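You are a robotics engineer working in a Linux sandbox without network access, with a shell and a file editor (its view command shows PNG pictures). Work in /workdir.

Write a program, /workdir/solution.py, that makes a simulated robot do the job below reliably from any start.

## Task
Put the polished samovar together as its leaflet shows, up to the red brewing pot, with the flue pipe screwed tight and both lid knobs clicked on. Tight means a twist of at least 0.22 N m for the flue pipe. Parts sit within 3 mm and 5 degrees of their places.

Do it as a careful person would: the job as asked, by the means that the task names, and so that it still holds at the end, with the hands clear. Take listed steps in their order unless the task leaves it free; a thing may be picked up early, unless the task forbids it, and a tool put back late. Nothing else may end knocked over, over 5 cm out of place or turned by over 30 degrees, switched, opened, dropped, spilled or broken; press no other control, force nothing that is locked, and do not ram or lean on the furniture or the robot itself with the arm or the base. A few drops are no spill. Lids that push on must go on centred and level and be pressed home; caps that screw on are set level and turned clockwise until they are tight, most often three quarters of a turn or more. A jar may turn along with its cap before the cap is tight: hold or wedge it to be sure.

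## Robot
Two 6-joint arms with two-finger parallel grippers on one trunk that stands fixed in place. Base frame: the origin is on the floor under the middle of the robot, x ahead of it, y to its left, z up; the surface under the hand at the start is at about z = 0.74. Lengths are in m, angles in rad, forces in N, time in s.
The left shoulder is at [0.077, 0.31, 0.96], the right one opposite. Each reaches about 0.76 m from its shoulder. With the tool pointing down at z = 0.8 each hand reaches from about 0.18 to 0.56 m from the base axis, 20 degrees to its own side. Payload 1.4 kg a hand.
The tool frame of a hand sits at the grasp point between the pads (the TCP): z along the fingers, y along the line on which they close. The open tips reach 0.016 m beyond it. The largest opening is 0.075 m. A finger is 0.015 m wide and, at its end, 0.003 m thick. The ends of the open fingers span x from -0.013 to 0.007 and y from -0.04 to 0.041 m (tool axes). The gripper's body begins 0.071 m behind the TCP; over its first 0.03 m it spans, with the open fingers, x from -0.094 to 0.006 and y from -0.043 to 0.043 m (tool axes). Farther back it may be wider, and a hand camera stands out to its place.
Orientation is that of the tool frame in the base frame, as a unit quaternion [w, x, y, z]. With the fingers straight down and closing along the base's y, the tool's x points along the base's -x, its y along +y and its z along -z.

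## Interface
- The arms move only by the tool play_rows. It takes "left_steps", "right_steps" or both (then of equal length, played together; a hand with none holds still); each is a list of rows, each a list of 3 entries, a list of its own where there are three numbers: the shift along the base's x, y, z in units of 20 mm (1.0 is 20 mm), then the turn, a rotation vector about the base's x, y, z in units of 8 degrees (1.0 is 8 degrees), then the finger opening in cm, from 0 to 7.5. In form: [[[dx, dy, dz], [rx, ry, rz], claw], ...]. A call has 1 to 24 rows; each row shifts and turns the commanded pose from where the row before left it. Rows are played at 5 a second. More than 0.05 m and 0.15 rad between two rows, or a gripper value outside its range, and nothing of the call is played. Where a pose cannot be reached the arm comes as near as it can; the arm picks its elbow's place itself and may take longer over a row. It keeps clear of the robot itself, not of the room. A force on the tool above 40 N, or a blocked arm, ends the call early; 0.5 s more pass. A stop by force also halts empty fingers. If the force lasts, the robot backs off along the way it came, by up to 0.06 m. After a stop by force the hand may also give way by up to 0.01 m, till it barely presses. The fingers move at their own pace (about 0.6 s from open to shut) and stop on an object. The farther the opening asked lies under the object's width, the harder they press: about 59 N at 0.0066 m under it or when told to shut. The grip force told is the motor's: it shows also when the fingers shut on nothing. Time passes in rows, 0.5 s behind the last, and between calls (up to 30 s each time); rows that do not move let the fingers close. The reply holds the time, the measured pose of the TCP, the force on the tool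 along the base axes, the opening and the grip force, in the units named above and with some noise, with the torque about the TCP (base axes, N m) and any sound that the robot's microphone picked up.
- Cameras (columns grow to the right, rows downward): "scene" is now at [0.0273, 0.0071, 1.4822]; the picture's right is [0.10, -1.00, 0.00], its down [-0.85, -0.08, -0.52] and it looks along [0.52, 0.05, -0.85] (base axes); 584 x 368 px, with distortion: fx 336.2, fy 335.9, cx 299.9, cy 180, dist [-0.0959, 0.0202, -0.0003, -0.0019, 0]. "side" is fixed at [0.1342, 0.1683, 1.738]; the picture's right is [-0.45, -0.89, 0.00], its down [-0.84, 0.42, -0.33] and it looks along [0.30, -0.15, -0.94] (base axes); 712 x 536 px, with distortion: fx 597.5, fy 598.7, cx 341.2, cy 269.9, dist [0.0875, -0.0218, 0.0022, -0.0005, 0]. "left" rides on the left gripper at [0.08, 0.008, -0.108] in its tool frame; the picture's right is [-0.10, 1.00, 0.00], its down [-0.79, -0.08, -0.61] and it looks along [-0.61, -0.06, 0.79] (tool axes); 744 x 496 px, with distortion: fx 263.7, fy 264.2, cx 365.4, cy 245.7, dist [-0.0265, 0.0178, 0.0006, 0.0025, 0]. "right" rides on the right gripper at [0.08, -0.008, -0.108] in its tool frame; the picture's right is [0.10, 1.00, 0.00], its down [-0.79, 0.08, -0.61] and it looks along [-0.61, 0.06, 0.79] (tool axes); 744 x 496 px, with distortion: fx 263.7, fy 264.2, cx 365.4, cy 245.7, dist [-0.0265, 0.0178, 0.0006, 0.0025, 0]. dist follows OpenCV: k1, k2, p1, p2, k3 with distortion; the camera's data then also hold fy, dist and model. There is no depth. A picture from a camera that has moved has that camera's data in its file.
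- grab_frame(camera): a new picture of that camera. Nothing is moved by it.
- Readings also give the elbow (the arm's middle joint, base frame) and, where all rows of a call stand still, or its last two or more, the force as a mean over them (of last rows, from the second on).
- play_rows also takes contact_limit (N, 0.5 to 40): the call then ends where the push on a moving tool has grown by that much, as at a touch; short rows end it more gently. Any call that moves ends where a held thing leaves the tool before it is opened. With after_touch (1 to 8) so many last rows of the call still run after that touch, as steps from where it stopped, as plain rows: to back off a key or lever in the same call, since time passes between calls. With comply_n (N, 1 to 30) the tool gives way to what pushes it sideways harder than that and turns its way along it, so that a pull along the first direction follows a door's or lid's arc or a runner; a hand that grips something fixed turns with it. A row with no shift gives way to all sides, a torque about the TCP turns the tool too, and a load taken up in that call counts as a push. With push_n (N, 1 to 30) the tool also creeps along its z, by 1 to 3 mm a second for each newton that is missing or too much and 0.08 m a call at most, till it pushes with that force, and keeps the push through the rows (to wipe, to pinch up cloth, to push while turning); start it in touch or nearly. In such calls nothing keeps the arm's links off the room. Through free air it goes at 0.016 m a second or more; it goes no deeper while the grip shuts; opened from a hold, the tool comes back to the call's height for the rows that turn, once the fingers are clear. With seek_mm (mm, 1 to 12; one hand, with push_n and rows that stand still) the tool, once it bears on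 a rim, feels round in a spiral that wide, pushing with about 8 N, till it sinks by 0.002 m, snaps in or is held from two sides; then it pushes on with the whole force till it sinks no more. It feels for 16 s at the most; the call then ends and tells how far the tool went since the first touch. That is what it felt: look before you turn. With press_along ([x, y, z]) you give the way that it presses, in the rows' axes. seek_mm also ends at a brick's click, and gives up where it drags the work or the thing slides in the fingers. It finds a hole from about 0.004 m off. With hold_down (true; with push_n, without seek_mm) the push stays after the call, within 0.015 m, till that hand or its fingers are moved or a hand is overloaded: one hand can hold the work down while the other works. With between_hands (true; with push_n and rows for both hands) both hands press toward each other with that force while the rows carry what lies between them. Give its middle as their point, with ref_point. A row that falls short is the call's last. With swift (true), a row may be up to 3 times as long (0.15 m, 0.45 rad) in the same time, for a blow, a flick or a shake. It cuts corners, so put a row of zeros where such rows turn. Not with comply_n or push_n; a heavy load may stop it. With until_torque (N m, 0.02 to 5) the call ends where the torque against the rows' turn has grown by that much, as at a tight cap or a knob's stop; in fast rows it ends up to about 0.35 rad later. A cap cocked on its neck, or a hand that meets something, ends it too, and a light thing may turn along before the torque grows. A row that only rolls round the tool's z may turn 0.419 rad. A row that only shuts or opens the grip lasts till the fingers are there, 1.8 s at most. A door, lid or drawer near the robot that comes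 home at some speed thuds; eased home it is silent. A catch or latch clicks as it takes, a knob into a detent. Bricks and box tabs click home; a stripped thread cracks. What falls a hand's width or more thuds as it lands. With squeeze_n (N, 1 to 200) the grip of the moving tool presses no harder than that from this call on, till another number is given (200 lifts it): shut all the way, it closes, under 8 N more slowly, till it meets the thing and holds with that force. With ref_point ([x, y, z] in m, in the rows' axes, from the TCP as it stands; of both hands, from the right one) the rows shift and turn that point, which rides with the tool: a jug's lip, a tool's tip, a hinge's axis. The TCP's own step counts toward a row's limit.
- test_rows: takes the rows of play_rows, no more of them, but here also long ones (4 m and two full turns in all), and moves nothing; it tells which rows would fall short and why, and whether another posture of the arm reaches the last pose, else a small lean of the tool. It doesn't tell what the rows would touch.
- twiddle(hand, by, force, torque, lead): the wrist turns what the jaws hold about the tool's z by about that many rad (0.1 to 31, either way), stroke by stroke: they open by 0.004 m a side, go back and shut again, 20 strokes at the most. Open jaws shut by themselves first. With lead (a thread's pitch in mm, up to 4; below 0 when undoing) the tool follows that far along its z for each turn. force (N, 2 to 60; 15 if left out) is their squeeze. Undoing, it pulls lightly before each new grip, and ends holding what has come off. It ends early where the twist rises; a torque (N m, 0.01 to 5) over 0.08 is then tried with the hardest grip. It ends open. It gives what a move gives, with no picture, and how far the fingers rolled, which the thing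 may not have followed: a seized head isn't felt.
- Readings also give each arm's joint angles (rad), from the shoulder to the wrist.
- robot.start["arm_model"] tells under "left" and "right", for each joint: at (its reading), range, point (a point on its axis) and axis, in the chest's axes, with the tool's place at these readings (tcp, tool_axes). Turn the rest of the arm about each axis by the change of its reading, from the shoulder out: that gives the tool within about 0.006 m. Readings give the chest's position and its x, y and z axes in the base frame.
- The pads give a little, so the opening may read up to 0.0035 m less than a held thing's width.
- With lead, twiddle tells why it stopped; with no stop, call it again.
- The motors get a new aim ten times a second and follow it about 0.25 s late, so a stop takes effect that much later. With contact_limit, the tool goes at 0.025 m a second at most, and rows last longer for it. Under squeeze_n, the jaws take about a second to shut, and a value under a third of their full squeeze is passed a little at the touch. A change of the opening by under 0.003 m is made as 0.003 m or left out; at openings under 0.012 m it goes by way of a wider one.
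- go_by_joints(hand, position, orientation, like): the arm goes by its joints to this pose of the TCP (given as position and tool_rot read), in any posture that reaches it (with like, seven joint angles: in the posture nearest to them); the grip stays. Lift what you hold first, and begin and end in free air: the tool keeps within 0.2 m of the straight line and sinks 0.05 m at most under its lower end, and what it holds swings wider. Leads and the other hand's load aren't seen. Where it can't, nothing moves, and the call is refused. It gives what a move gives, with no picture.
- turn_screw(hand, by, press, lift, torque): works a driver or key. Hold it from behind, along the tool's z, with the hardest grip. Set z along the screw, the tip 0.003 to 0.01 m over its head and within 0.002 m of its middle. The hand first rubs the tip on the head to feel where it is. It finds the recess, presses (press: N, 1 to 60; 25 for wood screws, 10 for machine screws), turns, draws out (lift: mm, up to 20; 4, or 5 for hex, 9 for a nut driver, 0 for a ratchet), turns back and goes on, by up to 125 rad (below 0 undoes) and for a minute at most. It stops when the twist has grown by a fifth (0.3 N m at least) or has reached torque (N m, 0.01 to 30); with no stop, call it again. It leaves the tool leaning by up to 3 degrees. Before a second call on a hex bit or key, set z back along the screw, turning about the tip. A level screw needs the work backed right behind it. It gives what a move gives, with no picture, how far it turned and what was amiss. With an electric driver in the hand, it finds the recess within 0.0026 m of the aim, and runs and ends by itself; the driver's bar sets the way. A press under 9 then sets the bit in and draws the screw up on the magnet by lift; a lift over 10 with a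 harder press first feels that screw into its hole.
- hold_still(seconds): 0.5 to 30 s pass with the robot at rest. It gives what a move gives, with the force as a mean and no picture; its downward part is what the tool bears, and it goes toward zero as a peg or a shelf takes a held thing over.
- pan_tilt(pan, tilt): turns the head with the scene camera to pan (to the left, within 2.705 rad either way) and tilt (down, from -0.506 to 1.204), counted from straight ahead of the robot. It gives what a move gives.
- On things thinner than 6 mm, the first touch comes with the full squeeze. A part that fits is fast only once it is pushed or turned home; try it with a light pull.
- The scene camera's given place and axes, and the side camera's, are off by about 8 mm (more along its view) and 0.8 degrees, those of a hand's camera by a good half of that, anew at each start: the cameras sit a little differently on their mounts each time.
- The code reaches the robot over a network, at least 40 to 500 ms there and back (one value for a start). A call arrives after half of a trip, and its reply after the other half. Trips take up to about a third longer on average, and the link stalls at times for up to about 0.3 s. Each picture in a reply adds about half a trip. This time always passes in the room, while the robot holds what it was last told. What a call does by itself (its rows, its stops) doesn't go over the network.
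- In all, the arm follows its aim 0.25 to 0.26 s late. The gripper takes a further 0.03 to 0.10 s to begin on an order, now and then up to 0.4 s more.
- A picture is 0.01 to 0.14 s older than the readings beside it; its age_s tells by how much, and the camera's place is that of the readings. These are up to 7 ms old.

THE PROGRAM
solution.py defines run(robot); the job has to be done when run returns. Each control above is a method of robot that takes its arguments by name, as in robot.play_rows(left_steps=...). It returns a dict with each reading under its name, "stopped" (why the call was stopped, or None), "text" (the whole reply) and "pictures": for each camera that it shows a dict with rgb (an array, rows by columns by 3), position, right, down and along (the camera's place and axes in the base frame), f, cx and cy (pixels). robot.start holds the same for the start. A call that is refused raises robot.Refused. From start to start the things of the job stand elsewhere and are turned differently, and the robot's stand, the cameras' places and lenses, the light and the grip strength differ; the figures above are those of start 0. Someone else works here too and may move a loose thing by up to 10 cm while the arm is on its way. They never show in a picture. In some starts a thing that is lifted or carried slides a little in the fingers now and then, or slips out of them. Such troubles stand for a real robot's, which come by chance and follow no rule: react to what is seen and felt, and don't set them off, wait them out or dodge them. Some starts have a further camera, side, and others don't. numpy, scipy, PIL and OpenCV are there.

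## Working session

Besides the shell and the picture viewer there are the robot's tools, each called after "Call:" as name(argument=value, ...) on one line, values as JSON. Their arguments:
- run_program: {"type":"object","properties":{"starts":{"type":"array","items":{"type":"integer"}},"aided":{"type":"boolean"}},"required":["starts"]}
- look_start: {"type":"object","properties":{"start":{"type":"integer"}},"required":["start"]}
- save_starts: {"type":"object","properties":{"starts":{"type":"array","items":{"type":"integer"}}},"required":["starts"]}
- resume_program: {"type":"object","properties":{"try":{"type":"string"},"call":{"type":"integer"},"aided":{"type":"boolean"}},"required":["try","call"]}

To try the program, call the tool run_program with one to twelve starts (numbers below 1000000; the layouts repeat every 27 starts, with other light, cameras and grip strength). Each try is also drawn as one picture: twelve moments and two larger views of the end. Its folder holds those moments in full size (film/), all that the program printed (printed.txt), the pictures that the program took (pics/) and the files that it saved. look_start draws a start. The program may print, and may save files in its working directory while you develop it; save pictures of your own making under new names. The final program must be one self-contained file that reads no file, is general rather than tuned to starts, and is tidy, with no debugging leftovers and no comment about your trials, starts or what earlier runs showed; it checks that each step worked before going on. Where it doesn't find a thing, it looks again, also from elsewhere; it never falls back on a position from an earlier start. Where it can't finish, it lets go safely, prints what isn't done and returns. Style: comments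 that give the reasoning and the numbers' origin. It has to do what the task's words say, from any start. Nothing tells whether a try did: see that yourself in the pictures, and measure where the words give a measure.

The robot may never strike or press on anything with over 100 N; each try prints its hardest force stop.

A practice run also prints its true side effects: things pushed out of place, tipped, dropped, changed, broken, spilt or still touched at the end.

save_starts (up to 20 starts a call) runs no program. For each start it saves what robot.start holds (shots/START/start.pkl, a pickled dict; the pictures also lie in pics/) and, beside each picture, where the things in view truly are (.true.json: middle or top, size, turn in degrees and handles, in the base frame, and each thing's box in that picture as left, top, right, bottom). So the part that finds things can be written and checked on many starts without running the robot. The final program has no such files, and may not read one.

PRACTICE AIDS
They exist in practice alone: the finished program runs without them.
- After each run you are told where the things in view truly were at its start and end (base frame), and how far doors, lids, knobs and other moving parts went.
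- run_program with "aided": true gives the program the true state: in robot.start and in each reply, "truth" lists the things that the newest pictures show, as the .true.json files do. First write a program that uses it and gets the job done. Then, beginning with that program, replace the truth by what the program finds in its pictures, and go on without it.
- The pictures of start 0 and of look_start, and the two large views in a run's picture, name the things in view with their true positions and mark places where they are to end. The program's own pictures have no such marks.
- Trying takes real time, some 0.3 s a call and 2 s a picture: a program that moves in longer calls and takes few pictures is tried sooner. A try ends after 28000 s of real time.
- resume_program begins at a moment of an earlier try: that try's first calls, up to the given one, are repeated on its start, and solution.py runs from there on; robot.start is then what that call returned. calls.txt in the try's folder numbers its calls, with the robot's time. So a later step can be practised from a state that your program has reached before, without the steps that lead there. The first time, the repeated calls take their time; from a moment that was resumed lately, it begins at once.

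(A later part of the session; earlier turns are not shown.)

```bash
cd /workdir && wc -l src/*.py && cat src/m_job.py
```

```text
   115 src/a_math.py
   216 src/b_solid.py
   108 src/c_arm.py
   107 src/d_shapes.py
   200 src/e_picture.py
   289 src/f_world.py
   138 src/g_motion.py
   140 src/h_parts.py
   250 src/i_space.py
   146 src/j_a_search.py
   134 src/j_eyes.py
   212 src/k_work.py
    75 src/l_survey.py
   339 src/m_job.py
  2469 total
# ----------------------------------------------------------------------------
# The job
# ----------------------------------------------------------------------------

class Seat:
    """Where a part belongs (mm), in the frame of the part `on` that centres it. They meet `entry` mm above
    that, and the part stands `proud` till it is fastened."""

    def __init__(self, kind, on, at, entry, proud=0, rot=np.eye(3), grips=None):
        self.kind, self.on, self.rot, self.grips = kind, on, rot, grips
        self.at, self.entry, self.proud = np.array(at) * MM, entry * MM, proud * MM


SEATS = [  # in the leaflet's order
    Seat(RING, FOOT, (0, 0, 30), 10),
    Seat(URN, FOOT, (0, 0, 47), 18),
    Seat(PIPE, FOOT, (0, 0, 58), 14, proud=8, grips=[PIPE_END]),
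    Seat(HANDLE, URN, (81, 0, 89.8), 11, rot=rot_x(np.pi / 2)),
    Seat(HANDLE, URN, (-81, 0, 89.8), 11, rot=rot_x(np.pi / 2)),
    Seat(KEY, URN, (0, -86, 27.2), 19),
    Seat(LID, PIPE, (0, 0, 95), 32),
    Seat(KNOB, LID, (44, 0, 13), 8.5, proud=1.5, grips=KNOB_SIDES),
    Seat(KNOB, LID, (-44, 0, 13), 8.5, proud=1.5, grips=KNOB_SIDES),
    Seat(CROWN, PIPE, (0, 0, 121), 15),
    Seat(POT, CROWN, (0, 0, 22), 7),
    Seat(CAP, POT, (0, 0, 51), 7),
]


class Job(Survey):
    def __init__(self, robot):
        super().__init__(robot)
        self.loose = [thing for thing in self.world.things if thing.kind.kg]
        self.site = None
        self.ghost = []  # clouds of points where the samovar is going to stand

    def table(self):
        """Its axes, and two corners in them: it reaches at least as far as the things that were found on it."""
        axes, soles = rot_z(self.world.heading)[:2, :2], np.vstack([thing.skin() for thing in self.world.things])
        soles = soles[soles[:, 2] < TABLE_Z + 18 * MM, :2] @ axes
        return axes, soles.min(0), soles.max(0)

    def on_table(self, margin, nearest):
        """Spots that are `margin` inside the table's edges, and at least `nearest` ahead of the robot."""
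        (axes, low, high), spots = self.table, GRID.reshape(-1, 2)
        return spots[(np.minimum(spots @ axes - low, high - spots @ axes).min(1) > margin) & (spots[:, 0] >= nearest)]

    def free_places(self, thing, rest):
        """Poses on the table, tilted by `rest`, in which `thing` has room: a list for each spot, the handiest first."""
        others = [other.skin() for other in self.world.things if other is not thing]
        taken = cKDTree(thinned(np.vstack(others + self.world.clutter + self.ghost)[:, :2], 5 * MM))
        T = thing.kind.on_table(pose(rot_x(rest * DEG)))
        radius = length(apply(T, thing.shape.coarse_skin)[:, :2]).max()
        grid = self.on_table(max(0.7 * radius, 25 * MM), 0.26)
        room = taken.query(grid)[0]
        # An arm works best about 0.33 m from its shoulder.
        reach = np.min([length(grid - shoulder(side)[:2]) for side in SIDES], 0)
        merit = np.where(room > 25 * MM, np.minimum(room, radius + 0.06) - 2 * np.square(reach - 0.33), -FAR)
        while merit.max() > -FAR:
            spot = np.r_[grid[merit.argmax()], 0]
            merit[length(grid - spot[:2]) < 0.05] = -FAR
            poses = [turned(pose(at=spot), steps) @ T for steps in range(0, TURNS, 2)]
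            yield [each for each in poses if taken.query(apply(each, thing.shape.coarse_skin)[:, :2])[0].min() > 14 * MM]

    def shift(self, thing, move):
        """Carries out a move that ends on the table."""
        self.pick(thing, move)
        self.lower(move.arm, lambda: move.goal)
        self.leave(move.arm)

    def stopover(self, planner, onward):
        """The best move to a free place, counting the cost `onward(pose)` of going on from there."""
        thing, best, spots = planner.thing, Move(), 0
        picks = planner.picks()
        for poses in self.free_places(thing, thing.kind.rests[0]) if picks else ():
            for T in poses:
                move = planner.best(picks, [T] if T[2, 2] > 0.9 else thing.kind.alike(T))
                if move.cost < best.cost and (cost := move.cost + onward(move.goal)) < best.cost:
                    best = dataclasses.replace(move, cost=cost)
            spots += bool(best)
            if best.cost < picks[0].cost + 3 * spots:
                break
        return best

    def free_hands(self, but=None):
        for arm in self.arms:
            if arm.held and arm.held is not but:
                self.set_aside(arm.held)

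    def holder_places(self):
        """The poses to which the holder may be slid: well within 5 cm and 30 degrees of where it was found."""
        middle = pose(at=self.the(HOLDER).middle())
        return [shifted(middle, 36 * MM * way[:3, 0]) @ pose(rot_z(turn * DEG)) @ inverse(middle) @ self.the(HOLDER).pose()
                for way in spins(360, 30) for turn in (-18, 0, 18)]

    def draw_near(self, handle):
        """Slides the holder to bring a handle on it within reach."""
        holder, planner = handle.parent, Planner(handle, but=self.world.things)

        def cost(T):
            load = [apply(T @ inverse(holder.pose()), each.skin()) for each in holder.group() if each is not handle]
            return Planner(handle, but=[holder, *self.loose], also=load).pick_cost(T @ handle.local)

        places = [T for T in self.holder_places if planner.picks(T @ handle.local)
                  and holder.shape.distance(apply(inverse(T), self.the(LEAFLET).skin()), 15 * MM).min() > 15 * MM]
        for goal in sorted(places, key=cost)[:1]:
            for other in self.loose:
                if other.parent is not holder and holder.shape.distance(apply(inverse(goal), other.skin()), 8 * MM).min() < 8 * MM:
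                    self.set_aside(other)
            move = self.prepare(holder, [goal])
            self.grasp(holder, move)
            move.arm.glide(goal @ inverse(holder.local), pace=3 * MM)
            return self.leave(move.arm)
        raise Setback(f"{handle} is out of reach")

    def make_way(self, thing, depth):
        """Sets aside a part that keeps the hands from `thing`."""
        near = sorted((other for other in self.loose if other is not thing),
                      key=lambda other: length(other.middle() - thing.middle()))[:5]
        for group in (group for count in (1, 2) for group in itertools.combinations(near, count)):
            if depth < 2 and Planner(thing, but=group).picks():
                return self.set_aside(group[0], depth + 1)
        if thing.parent is self.the(HOLDER):
            return self.draw_near(thing)
        raise Setback(f"no hand can get at {thing}")

    def set_aside(self, thing, depth=0):
        self.free_hands(but=thing)
        for _ in range(2):
            if not Planner(thing).picks():
                self.make_way(thing, depth)
        if not (move := self.stopover(Planner(thing), Planner(thing, also=self.ghost).pick_cost)):
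            raise Setback(f"there is no room to set {thing} aside")
        self.shift(thing, move)

    def prepare(self, thing, goals, rise=HOVER, grips=None):
        """A move that takes `thing` to one of `goals`. If there is none, makes one possible: by
        setting the thing down elsewhere to grip it anew, or by clearing away what is in the way."""
        def direct(start=None):
            return planner.best(planner.picks(start), goals, rise)

        self.free_hands(but=thing)
        for _ in range(4):
            planner = Planner(thing, grips)
            if not planner.picks():
                self.make_way(thing, 0)
            elif move := direct():
                return move
            elif thing in self.loose and (move := self.stopover(planner, lambda T: direct(T).cost)):
                self.shift(thing, move)
            else:
                break
        raise Setback(f"no hand can take {thing} to its place")

    def choose_site(self):
        """The urn's pose over the table: with its tap to the robot, in reach of both arms, and where
        the fewest parts have to make way."""
        def in_the_way(site):
            outline = cKDTree(apply(site, URN.shape.coarse_skin)[:, :2])
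            near = [thing for thing in self.loose if thing.kind not in (FOOT, RING, URN)
                    and outline.query(thing.middle()[:2])[0] < 40 * MM]
            return len({*near, *self.lying_on(site)})

        def nearer_shoulder(point):
            return min(map(shoulder, SIDES), key=lambda each: length(point - each))[:2]

        # The foot's pads lie 46 mm from its middle. To screw the pipe, a hand has to point straight
        # down at z = 0.93, which it can up to 0.42 m from its shoulder.
        spots = self.on_table(56 * MM, 0.32)
        reach = length(spots - nearer_shoulder(self.the(PIPE).middle() + 0.1 * EY))
        costs = np.square((spots - [0.34, 0.03]) / [0.06, 0.07]).sum(1) + 300 * np.maximum(reach - 0.4, 0)
        facing = nearer_shoulder(self.the(HOLDER).middle())
        sites = [(costs[k], pose(rot_z(bearing(facing - spots[k]) + np.pi / 2), (*spots[k], TABLE_Z))) for k in costs.argsort()[:450:3]]
        return min(sites, key=lambda site: site[0] + in_the_way(site[1]))[1]

    def lying_on(self, site):
        return [thing for thing in self.loose if thing.kind is not FOOT
                and length(apply(thing.pose(), thing.shape.coarse_skin)[:, :2] - site[:2, 3]).min() < 74 * MM]

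    def place_foot(self):
        site, foot = self.choose_site(), self.the(FOOT)
        self.site = site
        self.ghost = [apply(site, kind.shape.skin + height * MM * EZ) for kind, height in ((URN, 47), (POT, 201))]
        for thing in self.lying_on(site):
            self.set_aside(thing)
        self.shift(foot, self.prepare(foot, FOOT.alike(site)))
        self.loose.remove(foot)

    def clear_round_site(self):
        """Sets aside the parts that the hands could hardly get at once the urn stands."""
        for thing in self.loose:
            if thing.kind is not URN and length(thing.middle() - self.the(FOOT).middle()) < 0.2:
                now, later = (Planner(thing, but=self.loose, also=also).picks() for also in ((), self.ghost))
                if now and (len(later) < len(now) / 6 or later[0].cost > now[0].cost + 2):
                    self.set_aside(thing)

    def stand_ready(self, thing, seat):
        """Stands `thing` upright where a hand can take it to its seat with the grip that this needs."""
        def ready(start=None):
            return planner.best([pick for pick in planner.picks(start) if pick.grip in seat.grips],
                                thing.kind.alike(self.pose_of(seat)), seat.entry + 20 * MM)

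        for _ in range(3):
            planner = Planner(thing, seat.grips)
            if ready():
                return
            good = (poses for poses in self.free_places(thing, 0) if poses and ready(poses[0]))
            self.shift(thing, self.prepare(thing, sum(itertools.islice(good, 3), [])))
            self.examine(thing)
        raise Setback(f"{thing} does not stay upright")

    def pose_of(self, seat):
        """The urn is turned to suit the foot's six pads, and every later part to suit the urn."""
        yaw = bearing(self.the(URN).pose()[:, 0])
        if seat.kind in (RING, URN):
            yaw = bearing(self.site[:, 0])
            yaw += wrap(bearing(self.the(FOOT).pose()[:, 0]) - yaw, np.pi / 3)
        at = apply(self.the(seat.on).pose(), seat.at)
        if seat.kind in (POT, CAP):  # half way back to the samovar's axis, or errors would add up along the stack
            at[:2] = (at + self.the(PIPE).middle())[:2] / 2
        return pose(rot_z(yaw) @ seat.rot, at)

    def nearest_fit(self, thing, seat):
        return min(thing.kind.alike(self.pose_of(seat)), key=lambda T: length(change_between(T, thing.pose())))

    def sits(self, thing, seat):
        """Whether it is well within the 3 mm and 5 degrees asked for."""
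        off = change_between(self.nearest_fit(thing, seat), thing.pose())
        turn = off[3:5] if thing.kind.fold == TURNS else off[3:]
        return length(off[:3]) < 2.4 * MM and length(turn) < 3.7 * DEG

    def bring(self, thing, seat):
        """Puts `thing` into its seat, and keeps hold of it."""
        kind, self.world.heard = thing.kind, ""
        if kind is URN:
            self.clear_round_site()
        if seat.grips:
            self.stand_ready(thing, seat)
        move = self.prepare(thing, kind.alike(self.pose_of(seat)), seat.entry + 20 * MM, seat.grips)
        turn = min(kind.alike(pose()), key=lambda T: np.abs(self.pose_of(seat) @ T - move.goal).sum())
        self.pick(thing, move)
        self.lower(move.arm, lambda: self.pose_of(seat) @ turn, self.the(seat.on), seat.entry, seat.proud)
        thing.seat = seat

    def fit(self, seat):
        under = self.the(seat.on)
        thing = min((thing for thing in self.loose if thing.kind is seat.kind),
                    key=lambda thing: (thing.parent not in self.arms, length(thing.middle() - self.pose_of(seat)[:3, 3])))
        if not thing.seat:
            self.bring(thing, seat)
        elif picks := Planner(thing, seat.grips).picks():
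            self.grasp(thing, picks[0])
        else:
            raise Setback(f"no hand can get at {thing} in its seat")
        arm, fast = thing.parent, thing.kind is PIPE
        if thing.kind is PIPE:
            self.screw_tight(arm, lambda: self.pose_of(seat), under)
            # The last turn may have taken the foot along, with the urn or without it.
            self.world.loosen(under, spread((6, 6, 0), 0))
            self.world.loosen(self.the(URN), spread(0, (0, 0, 8)))
            self.eyes.tell_turn(self.eyes.picture(self.busy[-1]), under, [inverse(T) for T in spins(70, 6)])
        if thing.kind is KNOB:
            fast = self.click_on(arm)
        self.leave(arm, under, fast)
        if not fast and not self.sits(thing, seat):
            thing.seat = None
            raise Setback(f"{thing} does not sit right")
        # Now its seat tells its height and tilt better than the pictures do.
        self.world.loosen(thing, spread(0.7, 1))
        self.world.insist(under, thing, self.nearest_fit(thing, seat),
                          spread((0.4 if fast else 1.5,) * 2 + (0.3,), (0.3, 0.3, 999)), pose(at=thing.middle()))
        self.loose.remove(thing)

    def look_in_seat(self, seat, picture, thing):
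        """A part that is not on the table may have fallen into its seat."""
        if seat and not thing.found and thing.kind is seat.kind:
            under, before = self.the(seat.on), self.world.state()
            self.world.reset(thing, under, inverse(under.pose()) @ shifted(self.pose_of(seat), seat.proud / 2 * EZ), spread(3, 5))
            if self.eyes.tell_turn(picture, thing, thing.kind.mix_ups) <= 0:
                return self.world.restore(before)
            thing.set_found(True)
            thing.seat = seat if seat.proud else None

    def back_off(self):
        """Gets the hand clear after a setback. It keeps what it carries, but lifts nothing that may be fastened."""
        for arm in self.busy[:1]:
            arm.balked.append(arm.pose())
            with contextlib.suppress(Setback):
                arm.send([arm.command])  # fingers that are empty now shut
            if arm.has_dropped():
                arm.held.set_found(False)
                self.let_go(arm, None)
            elif arm.held and (arm.held.seat or arm.held.kind is HOLDER):
                self.let_go(arm, arm.held.seat and self.the(arm.held.seat.on))
            if arm.pose()[2, 3] < 1.03:
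                self.rise(arm, 60 * MM)

    def persist(self, seat=None):
        """Does one step of the leaflet, as often as it takes. The first step, without a seat, is the foot's."""
        for attempt in range(8):
            try:
                if attempt:
                    self.back_off()
                if attempt or seat:
                    self.eyes.glance()
                if self.missing():
                    self.find_all(functools.partial(self.look_in_seat, seat))
                for thing in sorted(self.loose, key=lambda thing: thing.middle()[1]):
                    if not thing.examined:
                        self.examine(thing)
                return self.fit(seat) if seat else self.place_foot()
            except Setback as setback:
                print(f"Trying again: {setback}")
        raise Stuck("too many setbacks")

    def withdraw(self):
        """Sets down what is held, and parks the arms."""
        for attempt in range(5):
            with contextlib.suppress(Setback):
                if attempt or self.loose:
                    self.back_off()
                self.free_hands()
                for arm in self.busy[::-1] + self.arms:
                    self.park(arm)
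                return


def run(robot):
    job = Job(robot)
    try:
        for seat in [None, *SEATS]:
            job.persist(seat)
    except Stuck as reason:
        print(f"Giving up: {reason}. Not fitted: {', '.join(map(str, job.loose))}.")
    job.withdraw()
```

```bash
cd /workdir && cat src/k_work.py
```

```text
# ----------------------------------------------------------------------------
# Picking and placing
# ----------------------------------------------------------------------------

PARKED = np.array([1.3, -0.1, 1.75, 1.2, 0, 0])  # out to the side, clear of the table and of the head's view
OVERLOOK = np.array([-0.5, 0.1, 1.6, 1.2, 0, 0])  # high over the middle of the table


def clearing(tool, thing):
    """How far the tool has to rise for its fingertips to be just above the thing."""
    return (thing.skin() @ way_in(tool)).max() - (apply(tool, TIP_CORNERS) @ way_in(tool)).min() + 6 * MM


class Hands:
    def __init__(self, robot):
        self.robot, self.world = robot, World()
        self.arms = [Arm(robot, self.world, side) for side in SIDES]
        self.eyes = Eyes(robot, self.world)
        self.busy = []  # the arm at work, and the other if it is watching

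    def other(self, arm):
        return next(each for each in self.arms if each is not arm)

    def missing(self):
        return [thing for thing in self.world.things if not thing.found]

    def expect_all(self):
        for thing in self.missing():
            raise Setback(f"{thing} has been moved")

    def go(self, arm, posture):
        if slack(posture) < 0 or not (way := Space(arm).way_to(posture)):
            raise Setback(f"the {arm.side} arm finds no way")
        arm.follow(way, 25 * MM if arm.held else 35 * MM)

    def park(self, arm):
        if np.abs(arm.q - arm.mirrored(PARKED)).max() > 0.15:
            self.go(arm, arm.mirrored(PARKED))

    def travel(self, arm, T):
        self.park(self.other(arm))
        self.busy = [arm]
        self.go(arm, arm.posture(T))

    def watch(self, thing, T, tools):
        """One camera is unsure of distance. So the other hand looks at `thing`, at T, from another side,
        where it is out of the way of a hand that works at the poses `tools`."""
        arm, other = self.busy[0], self.other(self.busy[0])
        blocking = [item for tool in tools for item in arm.shapes(arm.posture(tool))]
        _, view = viewpoint([other], thing, T, 55 * DEG, [arm.camera.pose()[:3, 3]], blocking)
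        if view is not None and (way := Space(other).way_to(other.posture(view))):
            other.follow(way, 35 * MM)
            self.busy = [arm, other]

    def grasp(self, thing, move):
        arm, grip = move.arm, move.grip

        def tool(height):
            T = thing.pose() @ grip.askew @ move.tool
            return shifted(T, height * way_in(T))

        # The fingers take their new opening at once, so they must have room for that where they are.
        space = Space(arm)
        if min(space.gaps(arm.q, each, 6 * MM).min() for each in np.linspace(arm.opening, grip.opening, 6)) < 5 * MM:
            self.park(arm)
        arm.opening, clear = grip.opening, clearing(tool(0), thing)
        self.travel(arm, tool(max(HOVER, clear)))
        self.world.loosen(thing, spread((0.7, 0.7, 0), (0, 0, 1)), pose(at=thing.middle()))
        self.eyes.take_stock(self.eyes.picture(arm), within=0.33)
        self.expect_all()
        for _ in range(3):
            arm.settle(tool(clear), within=1.2 * MM)
            self.eyes.check([arm], thing)
            if length((tool(clear) - arm.pose())[:2, 3]) < 2 * MM:
                break
        arm.settle(tool(0), within=1 * MM)
        arm.set_opening(max(grip.width - 10 * MM, 0), step=8 * MM)
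        if abs(arm.width + 1 * MM - grip.width) > 3 * MM:
            arm.set_opening(grip.opening)
            thing.examined = False
            raise Setback(f"the fingers have not got hold of {thing}")
        self.take_hold(arm, thing, grip)
        thing.local = thing.local @ grip.askew

    def pick(self, thing, move):
        """Takes `thing`, unless it is in the hand already, and lifts it clear."""
        if move.arm.held is not thing:
            self.grasp(thing, move)
            self.rise(move.arm, HOVER)
            self.eyes.look([move.arm], thing)

    def take_hold(self, arm, thing, grip):
        self.world.attach(thing, arm)
        self.world.loosen(thing, spread((0.4, 1.5, 0.4), (2.5, 1, 2.5)), arm.pose() @ pose(at=PAD))
        arm.held, arm.grip, arm.load, arm.opening = thing, grip, thing.kind.kg, 0

    def let_go(self, arm, parent):
        thing = arm.held
        self.world.attach(thing, parent)
        self.world.loosen(thing, spread(1, 2))
        arm.held, arm.load = None, 0.0
        arm.follow([arm.q], 5 * MM)  # without the load the arm would spring up
        arm.opening = arm.width
        arm.set_opening(arm.grip.opening, step=15 * MM)

    def rise(self, arm, by):
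        """Lifts the hand, as far as it has room."""
        for share in (1, 0.85, 0.7, 0.4):
            T = shifted(arm.pose(), share * by * way_in(arm.pose()))
            if slack(arm.posture(T)) > 0.02:
                return arm.glide(T)

    def leave(self, arm, under=None, fast=False):
        """Lets go of the held thing, draws back, and sees that it has stayed, unless it is `fast`."""
        thing = arm.held
        self.let_go(arm, under)
        if under:
            self.world.loosen(under.root(), spread((0.5, 0.5, 0), (0, 0, 0.5)))
        else:
            self.rests(thing)
        self.rise(arm, max(HOVER, clearing(arm.pose(), thing) + 6 * MM))
        (self.eyes.look if fast else self.eyes.check)(self.busy, thing, under)

    def rests(self, thing):
        """Takes it as known that `thing` rests on the table."""
        level = pose(at=thing.middle())
        self.world.loosen(thing, spread((0, 0, 2), (2, 2, 0)), level)
        self.world.insist(None, thing, thing.kind.at_rest(thing.pose()), spread((999, 999, 0.3), (0.2, 0.2, 999)), level)

    def lower(self, arm, goal, under=None, entry=0.0, proud=0.0):
        """Brings the held thing down to the pose `goal()`, on the part `under` or on the table. It meets
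        that part `entry` m above this pose, and comes to rest `proud` m above it."""
        thing = arm.held

        def tool(height, aside=0, steps=0):
            return shifted(turned(goal(), steps), height * EZ + aside) @ inverse(thing.local)

        def miss():
            return (thing.pose() - goal())[:3, 3]

        self.expect_all()
        self.travel(arm, tool(entry + 20 * MM))
        swept = [tool(0, 0, steps) for steps in range(0, TURNS, 2 if arm.grip is PIPE_END else TURNS)]
        self.watch(thing, shifted(goal(), entry * EZ),
                   [arm.pose()] + [T for T in swept + [tool(55 * MM)] if slack(arm.posture(T)) > 0])
        self.eyes.look(self.busy, thing, under)
        self.expect_all()
        for attempt in range(7):
            aside = min(attempt, 1) * 1.3 * MM * rot_z(2.4 * attempt) @ EX
            for _ in range(4):
                arm.settle(tool(entry + 5 * MM, aside), within=0.6 * MM if under else 3 * MM)
                self.eyes.look(self.busy, thing, under)
                if length((miss() - aside)[:2]) < 0.8 * MM or not under:
                    break
            # The arm is soft, so a step that is blocked presses with a few newtons only.
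            height, last = miss()[2], FAR
            while height > proud + 0.8 * MM and last - height > 1.5 * MM:
                arm.glide(tool(max(height - 7 * MM, proud - 1.5 * MM), aside), pace=3 * MM)
                height, last = miss()[2], height
            arm.bear_down(3)
            if miss()[2] > proud + 2 * MM:
                self.world.loosen(thing, spread(1, 1.5))
                self.eyes.look(self.busy, thing, under)
            if miss()[2] < proud + (2.5 if under else 8) * MM:
                return
        raise Setback(f"{thing} does not go in")

    def click_on(self, arm):
        """Presses a knob ever harder till it is heard to snap. Push fits take up to 25 N."""
        for push in range(8, 33, 4):
            if "snap" not in self.world.heard:
                arm.bear_down(push)
        arm.bear_down(2)
        return "snap" in self.world.heard

    def screw_tight(self, arm, goal, under):
        """Turns the pipe clockwise, stroke by stroke, till its twist is well over the 0.22 N m asked for."""
        pipe, twists = arm.held, [0.07]  # the wrist's own friction, in N m, which the median will tell better

        def rolled(T, angle):
            axis = pose(at=goal()[:3, 3])
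            return axis @ pose(rot_z(angle)) @ inverse(axis) @ T

        # Pushing down starts the thread. Once the twist rises, a harder push keeps the foot from
        # turning on the table; if it turns even so, the twist that it keeps up has to do.
        stiff = strained = 0
        for _ in range(12):
            T = arm.pose()
            while slack(arm.posture(T := rolled(T, -0.07 if stiff else -0.3))) > REACH_SLACK:
                T[2, 3] = arm.pose()[2, 3]
                arm.glide(T, push=24 if stiff else 7)
                twist = arm.reply[arm.side + "_moment"][2]
                twists += [twist] * (twist < 0.2)
                twist -= np.median(twists)
                stiff = 4 if twist > 0.12 else max(stiff - 1, 0)
                strained += twist > 0.27
                if twist > 0.38 or strained > 5:
                    return arm.bear_down(2)
            self.let_go(arm, under)
            back = [arm.pose()]
            while slack(arm.posture(T := rolled(back[-1], 0.15))) > REACH_SLACK:
                back.append(T)
            arm.follow([arm.posture(T) for T in back], 10 * MM)
            self.world.loosen(under, spread((1, 1, 0), (0, 0, 1)))
            self.eyes.look(self.busy, pipe, under.group()[0])
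            turn = bearing(back[-1][:, 0]) - bearing(arm.grip.tools[0][:, 0])
            arm.settle(pose(rot_z(turn), np.r_[goal()[:2, 3], pipe.pose()[2, 3]]) @ arm.grip.tools[0], within=1 * MM)
            arm.set_opening(0)
            self.take_hold(arm, pipe, arm.grip)
        raise Setback("the flue pipe does not get tight")
```

```bash
cd /workdir && cat src/j_a_search.py src/j_eyes.py src/l_survey.py
```

```text
# ----------------------------------------------------------------------------
# Finding things on the table
# ----------------------------------------------------------------------------

CELL = 5 * MM
GRID = np.moveaxis(np.mgrid[0.1:1.0:CELL, -0.6:0.95:CELL], 0, -1)  # all that the arms can reach, and the leaflet


class Search:
    """A search of one picture for things that are missing."""

    def __init__(self, world, picture):
        self.world, self.picture = world, picture
        self.unexplained = np.ones(picture.size[::-1], np.float32)
        self.depth = self.unexplained * FAR
        self.pixels = picture.grid(2)
        self.rays = picture.rays(self.pixels + 0.5)
        self.explain(world.placed(picture.camera))

    def explain(self, placed):
        """Takes what these shapes account for, and what they hide, out of the search."""
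        camera, (x, y) = self.picture.camera.pose(), self.pixels.T
        t, finish, owner = cast(camera[:3, 3], self.rays @ camera[:3, :3].T, placed)
        explained, depth = np.zeros_like(self.depth), np.full_like(self.depth, FAR)
        explained[y, x] = (owner >= 0) * np.where(finish == HAND, 1, ramp(self.picture.likeness[finish, y, x], 0, 0.5))
        explained[y, x] *= finish != WHITE
        depth[y, x] = t
        self.unexplained *= 1 - cv2.dilate(explained, np.ones((4, 4)))
        self.depth = np.minimum(self.depth, cv2.erode(depth, np.ones((2, 2))))

    def plan_view(self, image, z):
        """The image as laid out on the level z, over GRID."""
        points = apply(inverse(self.picture.camera.pose()), np.dstack([GRID, np.full(GRID.shape[:2], z)]))
        pixels = self.picture.project(points)
        shows = self.picture.holds(pixels) & (points[..., 2] > 0.05) & (length(points) < sampled(self.depth, pixels))
        return sampled(image, pixels) * shows

    def likely(self, places):
        """Another kit lies along the table, with like knobs. Ours keeps within 0.4 m of its large parts."""
        large = [thing.first_place[:2] for thing in self.world.things
                 if thing.first_place is not None and thing.kind in (URN, FOOT, LID, POT)]
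        along = rot_z(self.world.heading)[:2, 1]
        return 1 - 0.8 * ramp(np.abs((places - np.mean(large, 0)) @ along), 0.42, 0.55) if len(large) == 4 else 1

    def room_heading(self, roughly):
        """The direction that most lines of the table, the walls and the floor share, or are square to.
        Level lines keep their direction in a plan view, whatever their height."""
        plan = self.plan_view(self.picture.plain[..., 0], TABLE_Z)
        slopes = np.array(np.gradient(cv2.GaussianBlur(plan, (0, 0), 1.5)))[:, cv2.erode(plan, np.ones((15, 15))) > 0]
        headings = roughly + np.arange(-35, 35, 0.5) * DEG
        votes = [np.minimum(length(slopes.T), 0.02) @ np.exp(-np.square(wrap(bearing(slopes) - heading, np.pi / 2) / (2 * DEG)))
                 for heading in headings]
        return headings[np.argmax(votes)]

    def spots(self, thing):
        """Where `thing` matches the picture's colours: a score and the likeliest poses for each spot."""
        picture, camera = self.picture, self.picture.camera.pose()
        group = [(each.shape, inverse(thing.pose()) @ each.pose()) for each in thing.group()]
        others, mark = self.world.placed(picture.camera), group[0][0].exact[0]
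        centre = apply(group[0][1], mark.centre)

        def matches(lies, at, reach):
            """Each way of lying at its best place near `at`: (area explained, score, pose), the best first."""
            found = []
            for T in lies:
                T = shifted(T, np.r_[at - apply(T, centre)[:2], 0])
                spot = apply(inverse(camera) @ T, centre)
                patch = Patch(picture, camera, [(shape, T @ local) for shape, local in group] + others, len(group))
                shifts = np.mgrid[-1:1:13j, -1:1:13j].reshape(2, -1).T * reach * picture.focal[0] / length(spot)
                scores = patch.scores(picture.likeness, self.unexplained, shifts) * ramp(patch.area, 0, 20)
                ray = picture.rays(picture.project(spot) + shifts[scores.argmax()]) @ camera[:3, :3].T
                T = shifted(T, on_level(camera[:3, 3], ray, apply(T, centre)[2])[0] - apply(T, centre))
                found.append(((scores.max() - 0.2) * patch.area, scores.max(), T))
            return sorted(found, key=lambda match: -match[0])

        # Where to begin: patches of its main finish that are of about its size.
        lies = [T for rest in thing.kind.rests[:None if thing.strayed else 1] for T in thing.kind.ways_to_lie(rest)]
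        plan, table = (self.plan_view(image, apply(lies[0], centre)[2]) for image in (
            picture.likeness[mark.finish] * self.unexplained, picture.likeness[[TABLE, WHITE]].max(0)))
        near, round_it, table = (cv2.GaussianBlur(image, (0, 0), share * min(mark.radius, 0.05) / CELL)
                                 for image, share in ((plan, 0.45), (plan, 1.3), (table, 2)))
        # The table's edges are lines that are longer than any part.
        offsets = np.mgrid[-22:23, -22:23].T @ rot_z(self.world.heading)[:2, :2]
        lines = [cv2.morphologyEx(near, cv2.MORPH_OPEN, (np.abs(offset) <= 0.5).astype(np.uint8)) for offset in offsets.T]
        promise = (near - np.max([0.8 * round_it, *lines], 0)) * ramp(table, -0.3, 0.7) * self.likely(GRID)
        for _ in range(8):
            if promise.max() < 0.04:
                return
            seed = GRID.reshape(-1, 2)[promise.argmax()]
            promise[length(GRID - seed) < 1.3 * mark.radius + 0.01] = 0
            _, score, T = matches(lies[::3], seed, min(mark.radius, 0.03) + 8 * MM)[0]
            if score > 0.2:
                poses, close = [], matches(lies, seed := apply(T, centre)[:2], 10 * MM)
                for *_, T in close:
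                    if all(length(change_between(T, other)[3:]) > 25 * DEG for other in poses):
                        poses.append(T)
                promise[length(GRID - seed) < 1.3 * mark.radius] = 0
                yield close[0][1] * self.likely(seed), poses[:3]

    def finds(self, thing):
        """Of the spots, those where its edges fit as well: (merit, trial) for each."""
        world, camera = self.world, self.picture.camera

        def guess(T):
            middle = pose(at=apply(T, thing.shape.centre))
            world.reset(thing, None, T, spread((30, 30, 0.3), (0.2, 0.2, 8)), middle)
            ray = pose(swing(EZ, (middle - camera.pose())[:3, 3] + 1e-9))
            world.insist(camera, thing, T, spread((2, 2, 999), 999), middle @ ray)
            return 0

        for score, poses in self.spots(thing):
            if score > 0.4:
                for trial in world.trials([self.picture], thing.group()[0], [functools.partial(guess, T) for T in poses])[:1]:
                    if (merit := score + 2 * trial.quality) > 1.8:  # the thing itself scores about 0.85 + 2 * 0.7
                        yield merit, trial

    def find(self, thing):
        finds = list(self.finds(thing))
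        # Foot and lid look alike, and so do ring and crown: a spot is left to the one that it suits better.
        for other in self.world.things:
            if not other.found and {thing.kind, other.kind} in ({FOOT, LID}, {RING, CROWN}):
                for rival, its in self.finds(other):
                    finds = [(merit, own) for merit, own in finds
                             if merit > rival or length((own.pose - its.pose)[:2, 3]) > 30 * MM]
        if finds:
            self.world.restore(max(finds, key=lambda find: find[0])[1].state)
            self.world.loosen(thing, spread((1, 1, 0), (0, 0, 3)), pose(at=thing.middle()))
            thing.set_found(True)
            for each in thing.group():
                each.first_place = each.middle() if each.first_place is None else each.first_place
            self.explain([(each.shape, each.pose()) for each in thing.group()])
            if thing.kind is LEAFLET:
                self.world.heading = self.room_heading(bearing(thing.pose()[:, 0]))

    def clutter(self):
        """Points that stand for the colourful things which are no part of the job. From one picture
        they are taken to fill each column that is hidden from the table up, to 0.13 m."""
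        colourful = (length(self.picture.looks[..., 1:]) > 0.2) * self.unexplained
        known = cKDTree(np.vstack([thing.skin()[:, :2] for thing in self.world.things if thing.found]))
        filled, layers = known.query(GRID, distance_upper_bound=22 * MM)[0] > 1, []
        for z in TABLE_Z + np.arange(0.004, 0.13, 0.008):
            filled &= self.plan_view(colourful, z) > 0.5
            layers.append(np.insert(GRID[filled], 2, z, axis=1))
        return layers


# ----------------------------------------------------------------------------
# Looking
# ----------------------------------------------------------------------------

GONE = 0.2  # the quality of fit under which a thing is surely not there


class Eyes:
    def __init__(self, robot, world):
        self.robot, self.world = robot, world
        self.head = Body(world, None, pose())
        self.head_camera = Body(world, self.head, pose(), spread((8, 8, 14), 0.8))
        for arm in world.arms:
            self.see_fingers(arm, Picture(robot.start["pictures"][arm.side], arm.camera))

    def see_fingers(self, arm, picture):
        """The fingers show how the camera sits on its mount."""
        for finger in arm.fingers.values():
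            self.world.sight([picture], finger)

    def picture(self, arm=None):
        """A new picture from a hand, or from the head."""
        def grab(name, camera):
            return Picture(self.robot.grab_frame(camera=name)["pictures"][name], camera)

        if not arm:
            picture = grab("scene", self.head_camera)
            self.head.local = picture.told
            return picture
        # A picture is a little older than the place told with it, so the arm has to be at rest.
        for attempt in range(4):
            if attempt:
                arm.take_in(self.robot.hold_still(seconds=0.5))
            picture = grab(arm.side, arm.camera)
            off = change_between(arm.reading @ arm.mount, picture.told)
            if length(off[:3]) < 2.5 * MM:
                arm.mount = nudged(arm.mount, 0.05 * off)  # single readings are rounded; their mean is not
                break
        arm.read_pose(picture.told @ inverse(arm.mount))
        arm.renew_play()
        if not arm.held:
            self.see_fingers(arm, picture)
        return picture

    def take_stock(self, picture, enough=99, but=(), within=FAR):
        """Places the camera by the things that show best, till `enough` of them fit. Gives up those that
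        are not where they were."""
        world, eye, qualities = self.world, picture.camera.pose()[:3, 3], {}
        for thing in sorted(world.things, key=lambda t: length(t.middle() - eye) / np.sqrt(t.shape.radius)):
            # The leaflet's drawings are known too roughly to go by.
            if (enough and thing.found and thing not in but and thing.kind is not LEAFLET
                    and isinstance(thing.root(), Thing) and length(thing.middle() - eye) < within
                    and (quality := world.sight([picture], thing)) is not None):
                qualities[thing] = quality
                enough -= quality > FITS
        for thing in world.things:
            group = thing.group()
            best = max(qualities.get(each, 0) for each in group)
            if (thing.found and not (thing.seat and thing.parent) and best < FITS and group[0] in qualities
                    and world.in_plain_view(picture, group[0])
                    and (self.track([picture], group[0], thing) or 0) < FITS and best < GONE):
                thing.set_found(False)

    def glance(self):
        """Takes stock from the head. Its view is always the same, so its errors would add up in the filter."""
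        before = self.world.state()
        self.take_stock(self.picture())
        self.world.restore(before)

    def track(self, pictures, seen, moved):
        """Fits the thing `seen`, allowing that `moved` has been pushed a little or has slid in the fingers."""
        def guess():
            if isinstance(moved.parent, Linkage):
                self.world.loosen(moved, spread((3, 0.7, 5), (2, 5, 2)), moved.parent.pose() @ pose(at=PAD))
            elif moved.parent:
                self.world.loosen(moved, spread(3, 5))
            else:
                self.world.loosen(moved, spread((5, 5, 0.1), (0.1, 0.1, 8)), pose(at=moved.pose()[:3, 3]))
            return 0.05
        return self.world.sight(pictures, seen, [lambda: 0, guess])

    def look(self, arms, thing, under=None):
        """Fits `thing`, and the part `under` it, to new pictures from these hands. Gives them, and the thing's quality."""
        pictures = [self.picture(arm) for arm in arms]
        for picture in pictures:
            self.take_stock(picture, 2, [thing, under])
        if under:
            self.track(pictures, under, under.root())
        return pictures, self.track(pictures, thing.group()[0], thing)

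    def check(self, arms, thing, under=None):
        """Looks, and gives `thing` up if it is not there."""
        pictures, quality = self.look(arms, thing, under)
        if quality is not None and quality < CHANCE:
            thing.set_found(False)
            raise Setback(f"{thing} is not where it should be")
        return pictures

    def search(self, arm=None):
        """Takes a picture, and looks in it for all that is missing."""
        self.take_stock(picture := self.picture(arm))
        for thing in self.world.things:
            if not thing.found and thing.first_place is not None and not (thing.seat and thing.parent):
                thing.set_found(True)  # it may only have been hidden
                thing.set_found(self.world.in_plain_view(picture, largest := thing.group()[0])
                                and (self.world.sight([picture], largest) or 0) > FITS)
        if not arm:
            self.world.sight([picture], self.world.trunk)
        search = Search(self.world, picture)
        for thing in self.world.things:
            if not thing.found and (thing.parent is None or thing.parent.found):
                search.find(thing)
        return search

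    def tell_turn(self, picture, thing, turns, to_beat=0.0):
        """Tries `thing` changed by each of `turns`. Gives the lead of the one that fits best, in edge points, and
        takes it if that lead is over `to_beat`."""
        def guess(by):
            self.world.turn(thing, by)
            self.world.loosen(thing, spread(0.5, (0, 0, 8)))
            return 0

        seen = thing.group()[0]
        trials = self.world.trials([picture], seen, [functools.partial(guess, by) for by in turns])
        if not trials or trials[0].quality < FITS:
            return 0
        same = seen.kind.alike(trials[0].pose)
        lead = trials[0].evidence - max((trial.evidence for trial in trials if all(
            length(change_between(T, trial.pose)[3:]) > 14 * DEG for T in same)), default=0)
        if lead > to_beat:
            self.world.restore(trials[0].state)
        return lead


# ----------------------------------------------------------------------------
# Getting to know where everything is
# ----------------------------------------------------------------------------

class Stuck(Exception):
    """The job cannot be finished."""


class Survey(Hands):
    def __init__(self, robot):
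        super().__init__(robot)
        # Large things come first: what they explain in a picture cannot be taken for a small one.
        for kind in (LEAFLET, LID, FOOT, URN, POT, HOLDER, CROWN, RING, PIPE, CAP, KEY, KNOB, KNOB):
            Thing(self.world, kind)
        for x in FORKS:
            fork = pose(rot_x(np.pi / 2), np.array([x, 0, 16.6]) * MM)
            self.world.reset(Thing(self.world, HANDLE), self.the(HOLDER), fork, spread(0.7, 1))
        robot.pan_tilt(pan=0.08, tilt=0.95)  # takes in the table from the trunk to the top of the leaflet

    def the(self, kind):
        return next(thing for thing in self.world.things if thing.kind is kind)

    def go_and_see(self, thing, T, slant, seen_from):
        """Takes a hand to a new view of `thing` at T, and adds it to the places `seen_from`. Gives that hand, if any."""
        tallest = max((min(2 * other.shape.radius, 0.14) for other in self.missing()), default=0)
        arm, tool = viewpoint([arm for arm in self.arms if not arm.held], thing, T, slant, seen_from,
                              lowest=TABLE_Z + tallest + 50 * MM)
        if arm:
            self.travel(arm, tool)
            seen_from.append(arm.camera.pose()[:3, 3])
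        return arm

    def find_all(self, guess=lambda picture, thing: None):
        """Finds what is missing: from the head, then from the hands round its last place, then all over
        the table. `guess` may find it elsewhere than on the table."""
        for arm in self.arms:
            if not arm.held:
                self.park(arm)
        overview = self.eyes.search()
        for arm in self.arms:
            # Till its camera has seen the parts, a hand may be centimetres from where it is read to be.
            if self.world.doubt(None, arm)[3:].max() > 2 * DEG and self.the(URN).found + self.the(FOOT).found:
                self.travel(arm, arm.frames_at(arm.mirrored(OVERLOOK))[-1])
                self.eyes.take_stock(self.eyes.picture(arm))
        for thing in self.missing():
            seen_from, lying = [], thing.kind.ways_to_lie(thing.kind.rests[0])[0]
            places = [] if thing.first_place is None else [thing.pose(), thing.kind.at_rest(thing.pose())] * 2
            places += [shifted(lying, [x, y, 0]) for y in (-0.2, 0.1, 0.4) for x in (0.25, 0.55)]
            for T in places:
                if not thing.found and (arm := self.go_and_see(thing, T, 45 * DEG, seen_from)):
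                    guess(self.eyes.search(arm).picture, thing)
                    del seen_from[:-2]
            if not thing.found:
                raise Stuck(f"{thing} cannot be found")
        self.world.clutter = overview.clutter()

    def examine(self, thing):
        """Sees from close by which way round `thing` lies and, if it has strayed, whether it lies flat."""
        seen_from, turns = [], thing.kind.mix_ups
        lead = 0 if len(turns) > 1 else np.inf
        enough = 2.5 if thing.kind in (FOOT, LID) else 8  # about half of what a good view gives
        if thing.strayed:
            self.world.loosen(thing, spread(4, 6), pose(at=thing.middle()))
        for view in range(3):
            # The foot's pads show only from low down.
            if (lead < enough or thing.strayed and view < 2) and (
                    arm := self.go_and_see(thing, thing.pose(), (66 if thing.kind is FOOT else 40) * DEG, seen_from)):
                picture, = self.eyes.check([arm], thing)
                if lead < enough:
                    lead = max(lead, self.eyes.tell_turn(picture, thing, turns, lead))
        if thing.strayed and (np.abs(change_between(thing.pose(), thing.kind.at_rest(thing.pose()))) < spread(2.5, 5)).all():
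            self.rests(thing)
        thing.examined, thing.strayed = True, False
```

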